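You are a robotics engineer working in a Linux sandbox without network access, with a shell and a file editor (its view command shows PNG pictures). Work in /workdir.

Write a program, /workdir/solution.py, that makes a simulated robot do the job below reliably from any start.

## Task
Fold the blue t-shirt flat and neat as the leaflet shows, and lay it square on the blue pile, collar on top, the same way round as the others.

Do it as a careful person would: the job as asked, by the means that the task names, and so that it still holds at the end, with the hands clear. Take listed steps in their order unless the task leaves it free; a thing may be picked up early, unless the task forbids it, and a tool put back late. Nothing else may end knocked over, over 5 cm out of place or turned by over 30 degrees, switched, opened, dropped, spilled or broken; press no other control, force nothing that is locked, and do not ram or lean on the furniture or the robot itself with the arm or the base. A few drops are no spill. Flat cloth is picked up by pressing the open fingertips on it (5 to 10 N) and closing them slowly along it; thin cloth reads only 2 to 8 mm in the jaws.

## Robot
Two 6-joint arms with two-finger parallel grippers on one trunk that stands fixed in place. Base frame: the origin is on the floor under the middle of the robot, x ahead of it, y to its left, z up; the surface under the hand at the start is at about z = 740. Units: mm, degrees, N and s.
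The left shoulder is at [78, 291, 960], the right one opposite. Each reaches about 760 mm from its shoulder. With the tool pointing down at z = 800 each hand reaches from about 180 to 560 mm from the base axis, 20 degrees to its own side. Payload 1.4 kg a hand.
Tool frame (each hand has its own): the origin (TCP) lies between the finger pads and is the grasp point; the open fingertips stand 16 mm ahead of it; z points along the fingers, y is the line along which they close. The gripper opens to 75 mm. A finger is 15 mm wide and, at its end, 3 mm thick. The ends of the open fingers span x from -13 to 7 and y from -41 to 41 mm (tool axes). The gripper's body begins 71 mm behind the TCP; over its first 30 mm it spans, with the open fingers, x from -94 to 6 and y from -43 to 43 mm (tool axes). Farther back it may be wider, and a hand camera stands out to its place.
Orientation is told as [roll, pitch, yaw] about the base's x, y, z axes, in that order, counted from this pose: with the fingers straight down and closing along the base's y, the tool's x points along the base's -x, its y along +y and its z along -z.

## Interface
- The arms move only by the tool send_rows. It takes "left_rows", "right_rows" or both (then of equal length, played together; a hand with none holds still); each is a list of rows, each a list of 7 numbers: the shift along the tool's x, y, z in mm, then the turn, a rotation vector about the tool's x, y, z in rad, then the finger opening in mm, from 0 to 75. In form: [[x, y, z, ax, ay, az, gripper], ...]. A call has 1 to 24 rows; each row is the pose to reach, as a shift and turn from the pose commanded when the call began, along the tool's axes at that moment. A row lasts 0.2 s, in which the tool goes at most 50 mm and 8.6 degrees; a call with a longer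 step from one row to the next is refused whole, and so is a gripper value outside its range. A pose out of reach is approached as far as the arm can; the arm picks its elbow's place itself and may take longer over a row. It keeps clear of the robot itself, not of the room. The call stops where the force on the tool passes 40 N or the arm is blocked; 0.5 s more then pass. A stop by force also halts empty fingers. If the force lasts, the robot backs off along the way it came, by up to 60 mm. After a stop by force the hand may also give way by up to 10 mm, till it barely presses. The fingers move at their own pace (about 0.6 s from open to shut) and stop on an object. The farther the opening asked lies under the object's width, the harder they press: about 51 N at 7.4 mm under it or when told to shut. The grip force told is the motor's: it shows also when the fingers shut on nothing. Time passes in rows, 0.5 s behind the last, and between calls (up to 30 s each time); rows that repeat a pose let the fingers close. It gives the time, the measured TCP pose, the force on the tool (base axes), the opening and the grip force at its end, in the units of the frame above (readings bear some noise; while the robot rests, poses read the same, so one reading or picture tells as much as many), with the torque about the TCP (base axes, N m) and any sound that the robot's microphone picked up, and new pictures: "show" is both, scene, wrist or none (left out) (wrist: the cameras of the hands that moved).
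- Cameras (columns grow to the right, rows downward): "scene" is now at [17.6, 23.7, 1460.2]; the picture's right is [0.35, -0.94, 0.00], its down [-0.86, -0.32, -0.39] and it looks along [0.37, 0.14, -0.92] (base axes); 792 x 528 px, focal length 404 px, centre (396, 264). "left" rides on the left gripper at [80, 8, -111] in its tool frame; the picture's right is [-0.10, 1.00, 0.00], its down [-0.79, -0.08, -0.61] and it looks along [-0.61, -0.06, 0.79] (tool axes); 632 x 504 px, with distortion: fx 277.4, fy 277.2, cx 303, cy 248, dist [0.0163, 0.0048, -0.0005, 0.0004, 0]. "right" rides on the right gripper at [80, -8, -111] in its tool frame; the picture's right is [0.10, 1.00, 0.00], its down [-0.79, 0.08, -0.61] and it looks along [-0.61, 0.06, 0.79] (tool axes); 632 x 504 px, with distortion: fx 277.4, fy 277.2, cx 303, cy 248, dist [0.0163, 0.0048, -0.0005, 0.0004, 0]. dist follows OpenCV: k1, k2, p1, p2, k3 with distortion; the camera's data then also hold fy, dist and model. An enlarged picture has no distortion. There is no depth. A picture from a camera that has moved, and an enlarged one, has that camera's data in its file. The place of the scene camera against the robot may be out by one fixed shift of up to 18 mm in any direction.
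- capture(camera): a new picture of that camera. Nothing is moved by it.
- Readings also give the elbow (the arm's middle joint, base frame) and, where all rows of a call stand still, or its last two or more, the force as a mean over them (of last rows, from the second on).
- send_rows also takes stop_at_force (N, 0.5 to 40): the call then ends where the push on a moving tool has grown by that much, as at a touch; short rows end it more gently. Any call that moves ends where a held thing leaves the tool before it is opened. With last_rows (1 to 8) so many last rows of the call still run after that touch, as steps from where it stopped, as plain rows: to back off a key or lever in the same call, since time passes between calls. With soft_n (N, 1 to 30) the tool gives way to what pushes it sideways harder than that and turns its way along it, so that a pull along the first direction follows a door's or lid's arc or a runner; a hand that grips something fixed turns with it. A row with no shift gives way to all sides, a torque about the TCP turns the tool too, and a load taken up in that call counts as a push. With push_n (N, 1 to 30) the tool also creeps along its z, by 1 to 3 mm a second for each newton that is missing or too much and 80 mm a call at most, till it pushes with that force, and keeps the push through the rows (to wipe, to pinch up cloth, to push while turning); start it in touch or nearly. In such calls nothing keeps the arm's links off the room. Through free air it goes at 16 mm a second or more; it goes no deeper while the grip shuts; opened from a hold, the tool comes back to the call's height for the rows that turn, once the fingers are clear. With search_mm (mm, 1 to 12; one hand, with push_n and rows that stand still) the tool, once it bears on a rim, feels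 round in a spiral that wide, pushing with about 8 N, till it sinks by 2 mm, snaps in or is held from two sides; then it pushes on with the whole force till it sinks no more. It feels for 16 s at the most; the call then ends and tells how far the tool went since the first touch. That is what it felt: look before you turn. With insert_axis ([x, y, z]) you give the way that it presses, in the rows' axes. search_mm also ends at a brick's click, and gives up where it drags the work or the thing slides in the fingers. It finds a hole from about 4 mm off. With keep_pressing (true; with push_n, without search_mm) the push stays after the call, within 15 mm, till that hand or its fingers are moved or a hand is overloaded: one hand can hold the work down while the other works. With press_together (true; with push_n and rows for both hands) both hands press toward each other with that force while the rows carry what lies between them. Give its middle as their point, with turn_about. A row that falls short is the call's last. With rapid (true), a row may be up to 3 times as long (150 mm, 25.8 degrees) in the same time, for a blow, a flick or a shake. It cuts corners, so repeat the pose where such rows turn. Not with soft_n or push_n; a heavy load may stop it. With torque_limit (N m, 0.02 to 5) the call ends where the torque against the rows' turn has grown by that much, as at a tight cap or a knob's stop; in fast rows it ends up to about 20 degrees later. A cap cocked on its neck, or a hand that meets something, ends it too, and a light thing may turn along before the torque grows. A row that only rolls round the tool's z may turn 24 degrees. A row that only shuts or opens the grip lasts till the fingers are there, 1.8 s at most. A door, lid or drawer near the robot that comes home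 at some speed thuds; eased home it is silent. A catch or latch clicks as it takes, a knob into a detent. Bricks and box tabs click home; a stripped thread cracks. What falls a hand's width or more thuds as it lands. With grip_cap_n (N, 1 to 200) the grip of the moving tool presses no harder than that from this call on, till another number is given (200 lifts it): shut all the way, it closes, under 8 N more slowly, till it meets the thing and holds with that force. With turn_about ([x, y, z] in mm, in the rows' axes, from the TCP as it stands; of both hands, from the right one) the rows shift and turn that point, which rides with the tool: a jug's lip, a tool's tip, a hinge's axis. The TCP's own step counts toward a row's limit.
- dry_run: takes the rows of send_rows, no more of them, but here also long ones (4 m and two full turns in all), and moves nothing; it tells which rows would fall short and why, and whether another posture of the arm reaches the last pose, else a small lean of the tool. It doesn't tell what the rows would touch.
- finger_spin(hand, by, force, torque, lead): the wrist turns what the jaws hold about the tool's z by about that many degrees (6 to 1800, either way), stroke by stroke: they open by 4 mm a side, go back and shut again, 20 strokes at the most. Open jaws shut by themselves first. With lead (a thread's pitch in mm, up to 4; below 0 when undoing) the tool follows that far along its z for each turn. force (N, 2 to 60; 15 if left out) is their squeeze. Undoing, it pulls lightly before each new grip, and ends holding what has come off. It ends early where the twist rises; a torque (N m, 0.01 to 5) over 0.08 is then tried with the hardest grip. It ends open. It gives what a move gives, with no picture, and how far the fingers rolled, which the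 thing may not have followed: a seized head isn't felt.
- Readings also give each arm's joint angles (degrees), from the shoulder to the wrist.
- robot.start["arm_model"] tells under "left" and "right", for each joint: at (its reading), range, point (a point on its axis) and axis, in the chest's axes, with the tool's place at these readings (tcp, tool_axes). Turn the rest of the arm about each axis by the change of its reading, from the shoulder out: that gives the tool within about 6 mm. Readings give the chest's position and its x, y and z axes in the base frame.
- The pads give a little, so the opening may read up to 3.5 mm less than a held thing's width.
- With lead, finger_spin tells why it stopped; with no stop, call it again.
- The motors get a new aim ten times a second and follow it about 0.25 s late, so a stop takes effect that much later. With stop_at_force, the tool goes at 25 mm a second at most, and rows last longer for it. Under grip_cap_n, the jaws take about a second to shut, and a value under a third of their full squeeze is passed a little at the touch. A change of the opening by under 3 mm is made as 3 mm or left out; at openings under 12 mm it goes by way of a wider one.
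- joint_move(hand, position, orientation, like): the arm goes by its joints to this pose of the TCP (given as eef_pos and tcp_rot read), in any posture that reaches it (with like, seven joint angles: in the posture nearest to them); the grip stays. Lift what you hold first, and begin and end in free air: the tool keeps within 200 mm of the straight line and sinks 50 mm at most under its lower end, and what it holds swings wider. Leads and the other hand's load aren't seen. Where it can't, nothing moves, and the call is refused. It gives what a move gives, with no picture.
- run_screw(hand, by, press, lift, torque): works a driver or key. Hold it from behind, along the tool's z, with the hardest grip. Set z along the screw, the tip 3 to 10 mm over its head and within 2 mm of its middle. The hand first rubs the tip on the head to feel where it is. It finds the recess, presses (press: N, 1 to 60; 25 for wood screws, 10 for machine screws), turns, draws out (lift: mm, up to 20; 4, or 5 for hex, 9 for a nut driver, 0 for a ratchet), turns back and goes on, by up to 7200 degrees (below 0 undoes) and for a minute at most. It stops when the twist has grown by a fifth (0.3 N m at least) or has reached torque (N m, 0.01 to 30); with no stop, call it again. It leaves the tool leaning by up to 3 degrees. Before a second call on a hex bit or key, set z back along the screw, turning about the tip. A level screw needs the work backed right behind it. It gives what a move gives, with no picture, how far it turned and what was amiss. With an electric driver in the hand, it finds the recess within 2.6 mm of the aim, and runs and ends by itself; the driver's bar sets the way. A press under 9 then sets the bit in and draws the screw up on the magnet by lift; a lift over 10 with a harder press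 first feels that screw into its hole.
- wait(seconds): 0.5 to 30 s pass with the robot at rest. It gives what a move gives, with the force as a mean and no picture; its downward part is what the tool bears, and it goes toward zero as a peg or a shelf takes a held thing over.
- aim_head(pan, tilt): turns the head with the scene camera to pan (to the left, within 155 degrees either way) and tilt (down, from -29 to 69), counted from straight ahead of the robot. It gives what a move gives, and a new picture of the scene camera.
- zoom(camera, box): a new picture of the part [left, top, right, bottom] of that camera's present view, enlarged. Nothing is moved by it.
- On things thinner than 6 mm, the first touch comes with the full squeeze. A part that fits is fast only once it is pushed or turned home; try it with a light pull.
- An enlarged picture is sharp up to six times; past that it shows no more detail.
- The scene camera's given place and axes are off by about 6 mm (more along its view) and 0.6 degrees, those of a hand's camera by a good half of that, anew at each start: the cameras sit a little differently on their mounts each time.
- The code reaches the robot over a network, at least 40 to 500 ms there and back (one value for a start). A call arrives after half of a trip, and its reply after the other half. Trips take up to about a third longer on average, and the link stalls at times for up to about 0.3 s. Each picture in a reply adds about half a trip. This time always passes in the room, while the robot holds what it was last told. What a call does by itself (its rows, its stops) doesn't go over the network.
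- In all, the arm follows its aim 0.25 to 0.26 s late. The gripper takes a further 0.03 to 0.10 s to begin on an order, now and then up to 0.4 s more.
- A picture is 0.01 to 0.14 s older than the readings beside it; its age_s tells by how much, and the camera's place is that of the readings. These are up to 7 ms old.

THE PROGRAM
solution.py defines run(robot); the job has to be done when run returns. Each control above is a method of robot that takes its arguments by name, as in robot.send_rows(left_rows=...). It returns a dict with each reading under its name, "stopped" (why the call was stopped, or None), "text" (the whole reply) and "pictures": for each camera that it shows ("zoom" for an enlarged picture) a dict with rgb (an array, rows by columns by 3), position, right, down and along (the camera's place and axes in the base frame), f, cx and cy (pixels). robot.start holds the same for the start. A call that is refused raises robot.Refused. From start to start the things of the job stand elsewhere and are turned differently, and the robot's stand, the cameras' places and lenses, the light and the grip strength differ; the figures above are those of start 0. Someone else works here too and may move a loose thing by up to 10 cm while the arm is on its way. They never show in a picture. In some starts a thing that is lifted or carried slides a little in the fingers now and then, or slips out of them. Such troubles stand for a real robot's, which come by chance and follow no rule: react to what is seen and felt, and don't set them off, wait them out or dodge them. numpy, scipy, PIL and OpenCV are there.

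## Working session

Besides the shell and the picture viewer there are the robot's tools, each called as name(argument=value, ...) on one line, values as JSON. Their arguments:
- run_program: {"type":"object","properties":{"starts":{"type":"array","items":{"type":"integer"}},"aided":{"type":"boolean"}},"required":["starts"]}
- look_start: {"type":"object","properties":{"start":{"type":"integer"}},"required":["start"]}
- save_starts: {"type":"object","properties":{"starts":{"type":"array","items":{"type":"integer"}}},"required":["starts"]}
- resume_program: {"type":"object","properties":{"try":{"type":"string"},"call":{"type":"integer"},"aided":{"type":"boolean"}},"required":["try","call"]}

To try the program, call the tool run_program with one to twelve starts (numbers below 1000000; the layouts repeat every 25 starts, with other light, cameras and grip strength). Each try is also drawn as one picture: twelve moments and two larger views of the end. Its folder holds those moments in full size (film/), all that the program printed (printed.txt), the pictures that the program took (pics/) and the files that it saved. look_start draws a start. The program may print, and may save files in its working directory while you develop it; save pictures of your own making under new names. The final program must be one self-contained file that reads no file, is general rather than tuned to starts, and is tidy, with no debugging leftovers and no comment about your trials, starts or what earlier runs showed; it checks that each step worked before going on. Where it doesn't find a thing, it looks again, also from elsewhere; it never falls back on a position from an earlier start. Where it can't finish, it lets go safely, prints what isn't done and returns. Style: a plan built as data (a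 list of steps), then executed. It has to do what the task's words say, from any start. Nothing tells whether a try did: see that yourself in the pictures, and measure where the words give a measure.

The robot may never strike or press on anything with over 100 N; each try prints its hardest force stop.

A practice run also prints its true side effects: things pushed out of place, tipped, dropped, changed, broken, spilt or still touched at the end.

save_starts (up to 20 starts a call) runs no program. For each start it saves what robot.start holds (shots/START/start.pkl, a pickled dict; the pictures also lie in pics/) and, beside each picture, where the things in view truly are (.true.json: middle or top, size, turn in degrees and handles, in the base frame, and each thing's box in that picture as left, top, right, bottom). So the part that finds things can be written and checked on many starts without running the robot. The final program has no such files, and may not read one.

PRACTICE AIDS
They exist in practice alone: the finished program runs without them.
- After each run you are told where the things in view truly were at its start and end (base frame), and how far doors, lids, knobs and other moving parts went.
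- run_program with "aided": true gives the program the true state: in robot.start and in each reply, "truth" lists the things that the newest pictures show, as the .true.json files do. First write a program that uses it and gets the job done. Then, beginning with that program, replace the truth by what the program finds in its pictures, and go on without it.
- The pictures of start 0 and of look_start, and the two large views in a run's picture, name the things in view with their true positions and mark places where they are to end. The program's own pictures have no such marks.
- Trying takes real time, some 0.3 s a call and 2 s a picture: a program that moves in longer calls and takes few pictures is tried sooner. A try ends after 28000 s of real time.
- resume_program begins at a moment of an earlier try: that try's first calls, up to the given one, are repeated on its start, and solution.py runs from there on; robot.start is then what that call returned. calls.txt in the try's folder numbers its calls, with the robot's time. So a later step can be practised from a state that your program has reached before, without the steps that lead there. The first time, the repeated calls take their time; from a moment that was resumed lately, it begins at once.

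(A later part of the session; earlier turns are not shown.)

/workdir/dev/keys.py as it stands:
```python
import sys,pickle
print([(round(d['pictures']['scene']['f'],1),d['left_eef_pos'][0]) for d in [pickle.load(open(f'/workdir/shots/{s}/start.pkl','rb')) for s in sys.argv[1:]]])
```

```bash
cd /workdir/dev && ls -la && cat core.py && cat see.py && cat devhead.py && cat mk.sh
```

```text
total 160
drwxr-xr-x 2 agent agent  4096 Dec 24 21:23 .
drwxr-xr-x 7 agent agent  4096 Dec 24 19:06 ..
-rw-r--r-- 1 agent agent 12518 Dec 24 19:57 core.py
-rw-r--r-- 1 agent agent  1292 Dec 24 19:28 devhead.py
-rw-r--r-- 1 agent agent   792 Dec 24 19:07 e1.py
-rw-r--r-- 1 agent agent   158 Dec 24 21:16 e10.py
-rw-r--r-- 1 agent agent    95 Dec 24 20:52 e11.py
-rw-r--r-- 1 agent agent   329 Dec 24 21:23 e12.py
-rw-r--r-- 1 agent agent  1853 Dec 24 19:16 e2.py
-rw-r--r-- 1 agent agent   776 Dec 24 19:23 e3.py
-rw-r--r-- 1 agent agent   498 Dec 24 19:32 e4.py
-rw-r--r-- 1 agent agent   457 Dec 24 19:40 e5.py
-rw-r--r-- 1 agent agent   294 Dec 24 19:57 e6.py
-rw-r--r-- 1 agent agent   275 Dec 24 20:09 e7.py
-rw-r--r-- 1 agent agent   404 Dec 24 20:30 e8.py
-rw-r--r-- 1 agent agent   313 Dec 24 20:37 e9.py
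-rw-r--r-- 1 agent agent 16374 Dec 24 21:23 exp.py
-rw-r--r-- 1 agent agent  2517 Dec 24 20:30 fake.py
-rw-r--r-- 1 agent agent  4544 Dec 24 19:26 geo.py
-rw-r--r-- 1 agent agent   878 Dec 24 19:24 handview.py
-rw-r--r-- 1 agent agent   176 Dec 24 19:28 keys.py
-rw-r--r-- 1 agent agent  1951 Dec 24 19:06 kin.py
-rw-r--r-- 1 agent agent  4737 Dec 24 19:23 lib0.py
-rw-r--r-- 1 agent agent   215 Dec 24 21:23 log.txt
-rw-r--r-- 1 agent agent   129 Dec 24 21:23 mk.sh
-rw-r--r-- 1 agent agent   619 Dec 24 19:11 mont.py
-rw-r--r-- 1 agent agent  1306 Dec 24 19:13 rect.py
-rw-r--r-- 1 agent agent  1382 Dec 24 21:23 see.py
-rw-r--r-- 1 agent agent   315 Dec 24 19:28 t_core.py
-rw-r--r-- 1 agent agent  1080 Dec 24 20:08 t_pile.py
-rw-r--r-- 1 agent agent   995 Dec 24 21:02 tops.py
-rw-r--r-- 1 agent agent   168 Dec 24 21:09 w.sh
import numpy as np
import cv2
from scipy.spatial.transform import Rotation

HANDS = ("left", "right")
SIDE = {"left": 1, "right": -1}
UP = np.array([0.0, 0.0, 1.0])
DOWN = np.diag([-1.0, 1.0, -1.0])   # tool axes with the fingers straight down
TABLE = 740.0
TIP = 16.0                          # fingertips ahead of the TCP


class Failed(Exception):
    """A step could not be done."""


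def vec(*a):
    return np.array(a, float)


def dot(a, b):
    return (a * b).sum(-1)


def heading(deg):
    return vec(np.cos(np.radians(deg)), np.sin(np.radians(deg)), 0)


def wrap(deg, period=360.0):
    return (deg + period / 2) % period - period / 2


def ori(yaw=0.0, tilt=0.0, spin=0.0):
    """Tool axes: fingers down, spun about themselves, tilted to point ahead, then turned by yaw."""
    a = np.stack(np.broadcast_arrays(yaw, -np.asarray(tilt), spin), -1)
    m = Rotation.from_euler("ZYZ", a.reshape(-1, 3), degrees=True).as_matrix()
    return m.reshape(a.shape[:-1] + (3, 3)) @ DOWN


def turn(axis, deg):
    return Rotation.from_rotvec(np.radians(deg) * np.asarray(axis, float)).as_matrix()


def angle_between(a, b):
    return np.degrees(np.arccos(np.clip(((a * b).sum((-1, -2)) - 1) / 2, -1, 1)))


def blend(a, b, shares):
    """Orientations on the way from a to b (b may be a stack); the shares come last."""
    w = Rotation.from_matrix((a.T @ b).reshape(-1, 3, 3)).as_rotvec()
    w = w[:, None] * np.asarray(shares, float)[:, None]
    return (a @ Rotation.from_rotvec(w.reshape(-1, 3)).as_matrix()).reshape(b.shape[:-2] + (-1, 3, 3))


# ---------------------------------------------------------------- the arms' shape

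SHOULDER_OUT, UPPER, FORE, FORE_UP, WRIST = 20.0, 264.0, 245.0, 60.0, 74.0
WRIST_IN_TOOL = vec(-44.3, 0, -166.3 - TIP)
PLATE = (vec(-200, -440, 700), vec(166, 440, 840))      # the stand that carries both arms
HAND_BALLS = np.array([[97, 0, -128, 24], [50, 0, -132, 12], [-15, -22, -102, 24], [-15, 22, -102, 24],
                       [-72, -22, -102, 24], [-72, 22, -102, 24], [-20, -32, -76, 18], [-20, 32, -76, 18],
                       [-44, 0, -141, 36], [-44, 0, -182, 38], [-10, 0, -40, 14]], float)
RADII = np.r_[50, 50, 42, 42, 42, 45, 55, 50, 50, 45, 40, 40, 40, 36, 36, HAND_BALLS[:, 3]]
OUTER = slice(8, None)                                  # forearm, wrist and hand


def arm_base(hand):
    return vec(60, 300 * SIDE[hand], 960)


def posture(hand, tip, axes):
    """Elbow-up solution: joint angles, margin to the joints' ends and balls that cover the arm."""
    tip, x = np.broadcast_arrays(tip, axes[..., 0])
    axes = np.broadcast_to(axes, tip.shape + (3,))
    y, z = axes[..., 1], axes[..., 2]
    base = arm_base(hand)
    wrist = tip + axes @ WRIST_IN_TOOL
    q1 = np.arctan2(wrist[..., 1] - base[1], wrist[..., 0] - base[0])
    out = np.stack([np.cos(q1), np.sin(q1), 0 * q1], -1)
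    side = np.cross(UP, out)
    link = z - dot(z, side)[..., None] * side
    link /= np.linalg.norm(link, axis=-1, keepdims=True) + 1e-9
    back = np.cross(link, side)
    shoulder, pitch = base + SHOULDER_OUT * out, wrist - WRIST * link
    far, high = dot(pitch - shoulder, out), (pitch - shoulder)[..., 2]
    span, fore = np.hypot(far, high), np.hypot(FORE, FORE_UP)
    a = np.arctan2(high, far) + np.arccos(np.clip((UPPER**2 + span**2 - fore**2) / (2 * UPPER * span), -1, 1))
    elbow = shoulder + UPPER * (np.cos(a)[..., None] * out + np.sin(a)[..., None] * UP)
    b = np.arctan2((pitch - elbow)[..., 2], dot(pitch - elbow, out)) - np.arctan2(FORE_UP, FORE)
    q = np.degrees(np.stack([q1, np.pi / 2 - a, a - b, b - np.arctan2(link[..., 2], dot(link, out)),
                             np.arcsin(np.clip(dot(z, side), -1, 1)),
                             np.arctan2(dot(y, back), -dot(x, back))], -1))
    margin = np.minimum((vec(140, 88, 175, 88, 88, 118) - abs(q)).min(-1), (UPPER + fore - span) / 1.5)
    crook = elbow + FORE_UP * (np.cos(b)[..., None] * UP - np.sin(b)[..., None] * out)
    balls = [base - 70 * UP + 0 * out]
    balls += [shoulder + (elbow - shoulder) * t for t in np.linspace(0, 1, 6)]
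    balls += [crook + (pitch - crook) * t for t in np.linspace(0, 1, 6)]
    balls += [wrist + 40 * back, wrist + 70 * back]
    on_hand = tip[..., None, :] + np.einsum("...ij,kj->...ki", axes, HAND_BALLS[:, :3])
    return q, margin, np.concatenate([np.stack(balls, -2), on_hand], -2)


def pose_at(hand, q):
    """Fingertip and tool axes at these joint angles."""
    out, side = heading(q[0]), heading(q[0] + 90)
    upper, fore, link = (turn(side, d) @ out for d in (q[1] - 90, q[1] + q[2] - 90, q[1] + q[2] + q[3] - 90))
    back = np.cross(link, side)
    z = turn(back, q[4]) @ link
    x = turn(z, q[5]) @ -back
    axes = np.stack([x, np.cross(z, x), z], -1)
    wrist = (arm_base(hand) + SHOULDER_OUT * out + UPPER * upper + FORE * fore
             + FORE_UP * np.cross(fore, side) + WRIST * link)
    return wrist - axes @ WRIST_IN_TOOL, axes


def box_gap(points, low, high):
    return np.linalg.norm(np.maximum(np.maximum(low - points, points - high), 0), axis=-1)


def arm_gap(a, b):
    gaps = np.linalg.norm(a[..., :, None, :] - b[..., None, :, :], axis=-1) - RADII[:, None] - RADII
    return gaps.min((-1, -2))


def grid(*ranges):
    return [g.ravel() for g in np.meshgrid(*ranges, indexing="ij")]


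class Arms:
    """Moves both hands along fingertip paths that are checked against the robot and the room."""

    def __init__(self, robot):
        self.robot, self.last = robot, robot.start
        self.aim = {h: self.measured(h) for h in HANDS}
        self.gap = {h: min(75.0, self.last[h + "_finger_gap"]) for h in HANDS}
        self.obstacles = {}

    def measured(self, hand):
        axes = Rotation.from_euler("xyz", self.last[hand + "_tcp_rot"], degrees=True).as_matrix() @ DOWN
        return np.array(self.last[hand + "_eef_pos"]) + TIP * axes[:, 2], axes

    def balls(self, hand):
        return posture(hand, *self.aim[hand])[2]

    def slack(self, hand, tip, axes):
        """Least room to spare (0 is just enough) to joint ends, stand, table and other things."""
        _, margin, balls = posture(hand, tip, axes)
        outer, radii = balls[..., OUTER, :], RADII[OUTER]
        room = [3 * (margin - 3), (box_gap(outer, *PLATE) - radii).min(-1) - 12,
                (outer[..., :-1, 2] - radii[:-1]).min(-1) - TABLE - 12]
        for centre, frame, half in self.obstacles.values():
            room.append((box_gap((outer - centre) @ frame, -half, half) - radii)[..., :-1].min(-1) - 10)
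        return np.min(room, 0), balls

    def choose(self, hand, tips, options, cost, other=None):
        """Index and spare room of the best run of orientations (one per tip): cheap and roomy."""
        order = np.argsort(cost)
        best = (np.inf, None, None)
        for i in range(0, len(order), 100):
            part = order[i:i + 100]
            if cost[part[0]] >= best[0]:
                break
            room, balls = self.slack(hand, tips[part] if tips.ndim == 3 else tips, options[part])
            room = room.min(-1)
            if other is not None:
                keep = room > -25
                room[keep] = np.minimum(room[keep], (arm_gap(balls[keep], other).min(-1) - 20) / 2)
            total = cost[part] + 0.6 * np.maximum(18 - room, 0) + 20 * np.maximum(-room, 0)
            best = min(best, (total.min(), part[total.argmin()], room[total.argmin()]), key=lambda b: b[0])
        return best[1:]

    def move(self, paths, step=30.0, hold=0, **options):
        """Play {hand: [(tip, axes, gap), ...]} together; None keeps a value. True if played in full."""
        now = {h: (*self.aim[h], self.gap[h]) for h in paths}
        poses = {h: [] for h in paths}
        for goals in zip(*paths.values()):
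            goal = {h: tuple(o if n is None else n for n, o in zip(g, now[h])) for h, g in zip(paths, goals)}
            n = int(np.ceil(max(max(np.linalg.norm(goal[h][0] - now[h][0]) / step,
                                    angle_between(goal[h][1], now[h][1]) / 7.5, 1) for h in paths)))
            shares = np.arange(1, n + 1) / n
            for h in paths:
                (p0, r0, g0), (p1, r1, g1) = now[h], goal[h]
                poses[h] += [(p0 + (p1 - p0) * s, r, g0 + (g1 - g0) * s)
                             for s, r in zip(shares, blend(r0, r1, shares))]
            now = goal
        for h in paths:
            poses[h] += poses[h][-1:] * hold
        count = len(poses[h])
        for i in range(0, count, 24):
            rows = {h + "_rows": [self.row(h, *p) for p in poses[h][i:i + 24]] for h in paths}
            self.last = self.robot.send_rows(**rows, **options)
            for h in paths:
                tip, axes, self.gap[h] = poses[h][min(i + 24, count) - 1]
                self.aim[h] = (tip, axes)
            trace(self, paths)  # DEV
            if self.last["stopped"] or any("out of reach" in key for key in self.last):
                for h in paths:
                    self.aim[h] = self.measured(h)
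                return False
        return True

    def row(self, hand, tip, axes, gap):
        tip0, axes0 = self.aim[hand]
        shift = axes0.T @ ((tip - TIP * axes[:, 2]) - (tip0 - TIP * axes0[:, 2]))
        spin = Rotation.from_matrix(axes0.T @ axes).as_rotvec()
        return [*map(float, shift), *map(float, spin), float(np.clip(gap, 0, 75))]

    def shift(self, by, gap=None, **options):
        return self.move({h: [(self.aim[h][0] + d, None, gap)] for h, d in by.items()}, **options)

    def routes(self, hand, goal, count=12):
        """Ways to the goal by the joints, straight or by a raised pose, the shortest first."""
        q0, q1 = posture(hand, *self.aim[hand])[0], posture(hand, *goal)[0]
        stations = [[]]
        for reach, height, tilt in ((330, 900, 10), (420, 900, 20), (280, 960, 5), (480, 950, 35)):
            def raised(q, spin):
                tip = (arm_base(hand) + reach * heading(q[0])) * vec(1, 1, 0) + height * UP
                return np.r_[posture(hand, tip, ori(q[0], tilt))[0][:5], spin]
            stations += [[raised((q0 + q1) / 2, (q0[5] + q1[5]) / 2)], [raised(q1, q1[5])], [raised(q0, q0[5])],
                         [raised(q0, q0[5]), raised(q1, q1[5])]]
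        found = []
        for via in stations:
            knots = np.array([q0, *via, q1])
            length = np.r_[0, np.cumsum(np.linalg.norm(np.diff(knots, axis=0) * vec(2, 1, 1, .6, .6, .4), axis=1) + 1e-6)]
            at = np.linspace(0, length[-1], count + 1)[1:]
            poses = [pose_at(hand, q) for q in np.stack([np.interp(at, length, k) for k in knots.T], -1)]
            tips, axes = np.array([p[0] for p in poses]), np.array([p[1] for p in poses])
            room, balls = self.slack(hand, tips, axes)
            floor = min(self.aim[hand][0][2], goal[0][2], TABLE + 110) - 4
            ends = min(self.slack(hand, *self.aim[hand])[0], room[-1], 0)
            found.append((min(room.min() - ends + 3, tips[:, 2].min() - floor, 0), length[-1], poses, balls))
        return sorted(found, key=lambda r: (-r[0], r[1]))

    def travel(self, goals, gap=None):
        """Take the hands through free air to {hand: (tip, axes)}, together where that is clear."""
        goals = {h: g for h, g in goals.items()
                 if np.linalg.norm(g[0] - self.aim[h][0]) > 1 or angle_between(g[1], self.aim[h][1]) > 1}
        ways = {h: self.routes(h, g)[:4] if (g := goals.get(h)) else [(0, 0, None, self.balls(h)[None])]
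                for h in HANDS}
        plans = []
        for a in ways["left"]:
            for b in ways["right"]:
                for extra, order, pairs in (
                        (0, [HANDS], [(a[3], b[3])]),
                        (100, [HANDS[:1], HANDS[1:]], [(a[3], self.balls("right")), (a[3][-1], b[3])]),
                        (100, [HANDS[1:], HANDS[:1]], [(self.balls("left"), b[3]), (a[3], b[3][-1])])):
                    room = min(a[0], b[0], *(arm_gap(*p).min() - 15 for p in pairs))
                    plans.append((-room, a[1] + b[1] + extra, order, {"left": a[2], "right": b[2]}))
        lack, _, order, poses = min(plans, key=lambda p: p[:2])
        log("travel lack", lack, order)  # DEV
        if lack > 12:
            raise Failed("no clear way for the arms")
        for group in order:
            paths = {h: [(*p, (gap or {}).get(h)) for p in poses[h]] for h in group if h in goals}
            if paths and not self.move(paths, step=45):
                raise Failed("an arm was stopped on its way")


# ---------------------------------------------------------------- seeing

def project(cam, points):
    d = points - cam["position"]
    depth = np.maximum(d @ cam["along"], 1.0)
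    x, y = d @ cam["right"] / depth, d @ cam["down"] / depth
    if cam.get("dist") is not None:
        k1, k2, p1, p2 = cam["dist"][:4]
        r = np.minimum(x * x + y * y, 4.0)
        s = 1 + k1 * r + k2 * r * r
        x, y = x * s + 2 * p1 * x * y + p2 * (r + 2 * x * x), y * s + p1 * (r + 2 * y * y) + 2 * p2 * x * y
    return np.stack([cam["cx"] + cam["f"] * x, cam["cy"] + cam.get("fy", cam["f"]) * y], -1)


def cast(cam, pixels, z):
    """Where the rays through these pixels (of an undistorted picture) meet the height z."""
    rays = (cam["along"] + (pixels[..., :1] - cam["cx"]) / cam["f"] * cam["right"]
            + (pixels[..., 1:] - cam["cy"]) / cam["f"] * cam["down"])
    return cam["position"] + rays * ((z - cam["position"][2]) / rays[..., 2:])


def blueness(rgb):
    c = cv2.GaussianBlur(rgb.astype(np.float32), (0, 0), 0.8)
    return (c[..., 2] - c[..., 0]) / (c[..., 2] + c[..., 0] + 25)


def blue_outlines(cam):
    mask = cv2.morphologyEx((blueness(cam["rgb"]) > 0.03).astype(np.uint8), cv2.MORPH_OPEN, np.ones((3, 3)))
    found = cv2.findContours(mask, cv2.RETR_EXTERNAL, cv2.CHAIN_APPROX_NONE)[0]
    return [c[:, 0].astype(float) for c in found if len(c) > 80]
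import warnings; warnings.filterwarnings('ignore')
import numpy as _np
_np.set_printoptions(precision=1,suppress=True,linewidth=250)
_LOG=open('log.txt','w')
def log(*a): print(*a,file=_LOG,flush=True)
def trace(s,hs):
    L=s.last
    for h in hs:
        m,R=s.measured(h); e=Rotation.from_matrix(R@DOWN).as_euler('ZYX',degrees=True)*[1,-1,1]
        log(f"  t={L['clock']} {h[0]} aim {s.aim[h][0]} err {m-s.aim[h][0]} ori {e.round()} F {L[h+'_force']} gap {L[h+'_finger_gap']} gf {L[h+'_gripper_force']}")
    for l in L['text'].split('\n'):
        k=l.split(':')[0]
        if not any(k.endswith(x) for x in('clock','mean force','stops so far','eef_pos','tcp_rot','_force','torque','finger_gap','joint angles','elbow','chest position','chest axes','tilt',"z of")): log('  >',l)
def truth(L,name='blue t-shirt'):
    return [t for t in L.get('truth',[]) if t['name']==name]
def shirt_frame(L):
    t=truth(L)[0]; oc=np.array(t['own_corners']); h=(oc[0]+oc[1])/2; n=np.array(t['neck'])
    a=np.degrees(np.arctan2(*(n-h)[1::-1])); R=turn(UP,a); h[2]=740
    return (lambda u,v,z=0: h+R@vec(u,v,z)),a
def variant(robot,fs):
    k=[round(robot.start['pictures']['scene']['f'],1),round(robot.start['left_eef_pos'][0],1)]
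    return int(np.argmin([abs(f[0]-k[0])+abs(f[1]-k[1]) for f in fs]))
mk () 
{ 
    ( cat devhead.py core.py see.py exp.py;
    echo "KEYS=$(python3 keys.py ${@:2})";
    cat $1 ) > ../solution.py
}
```

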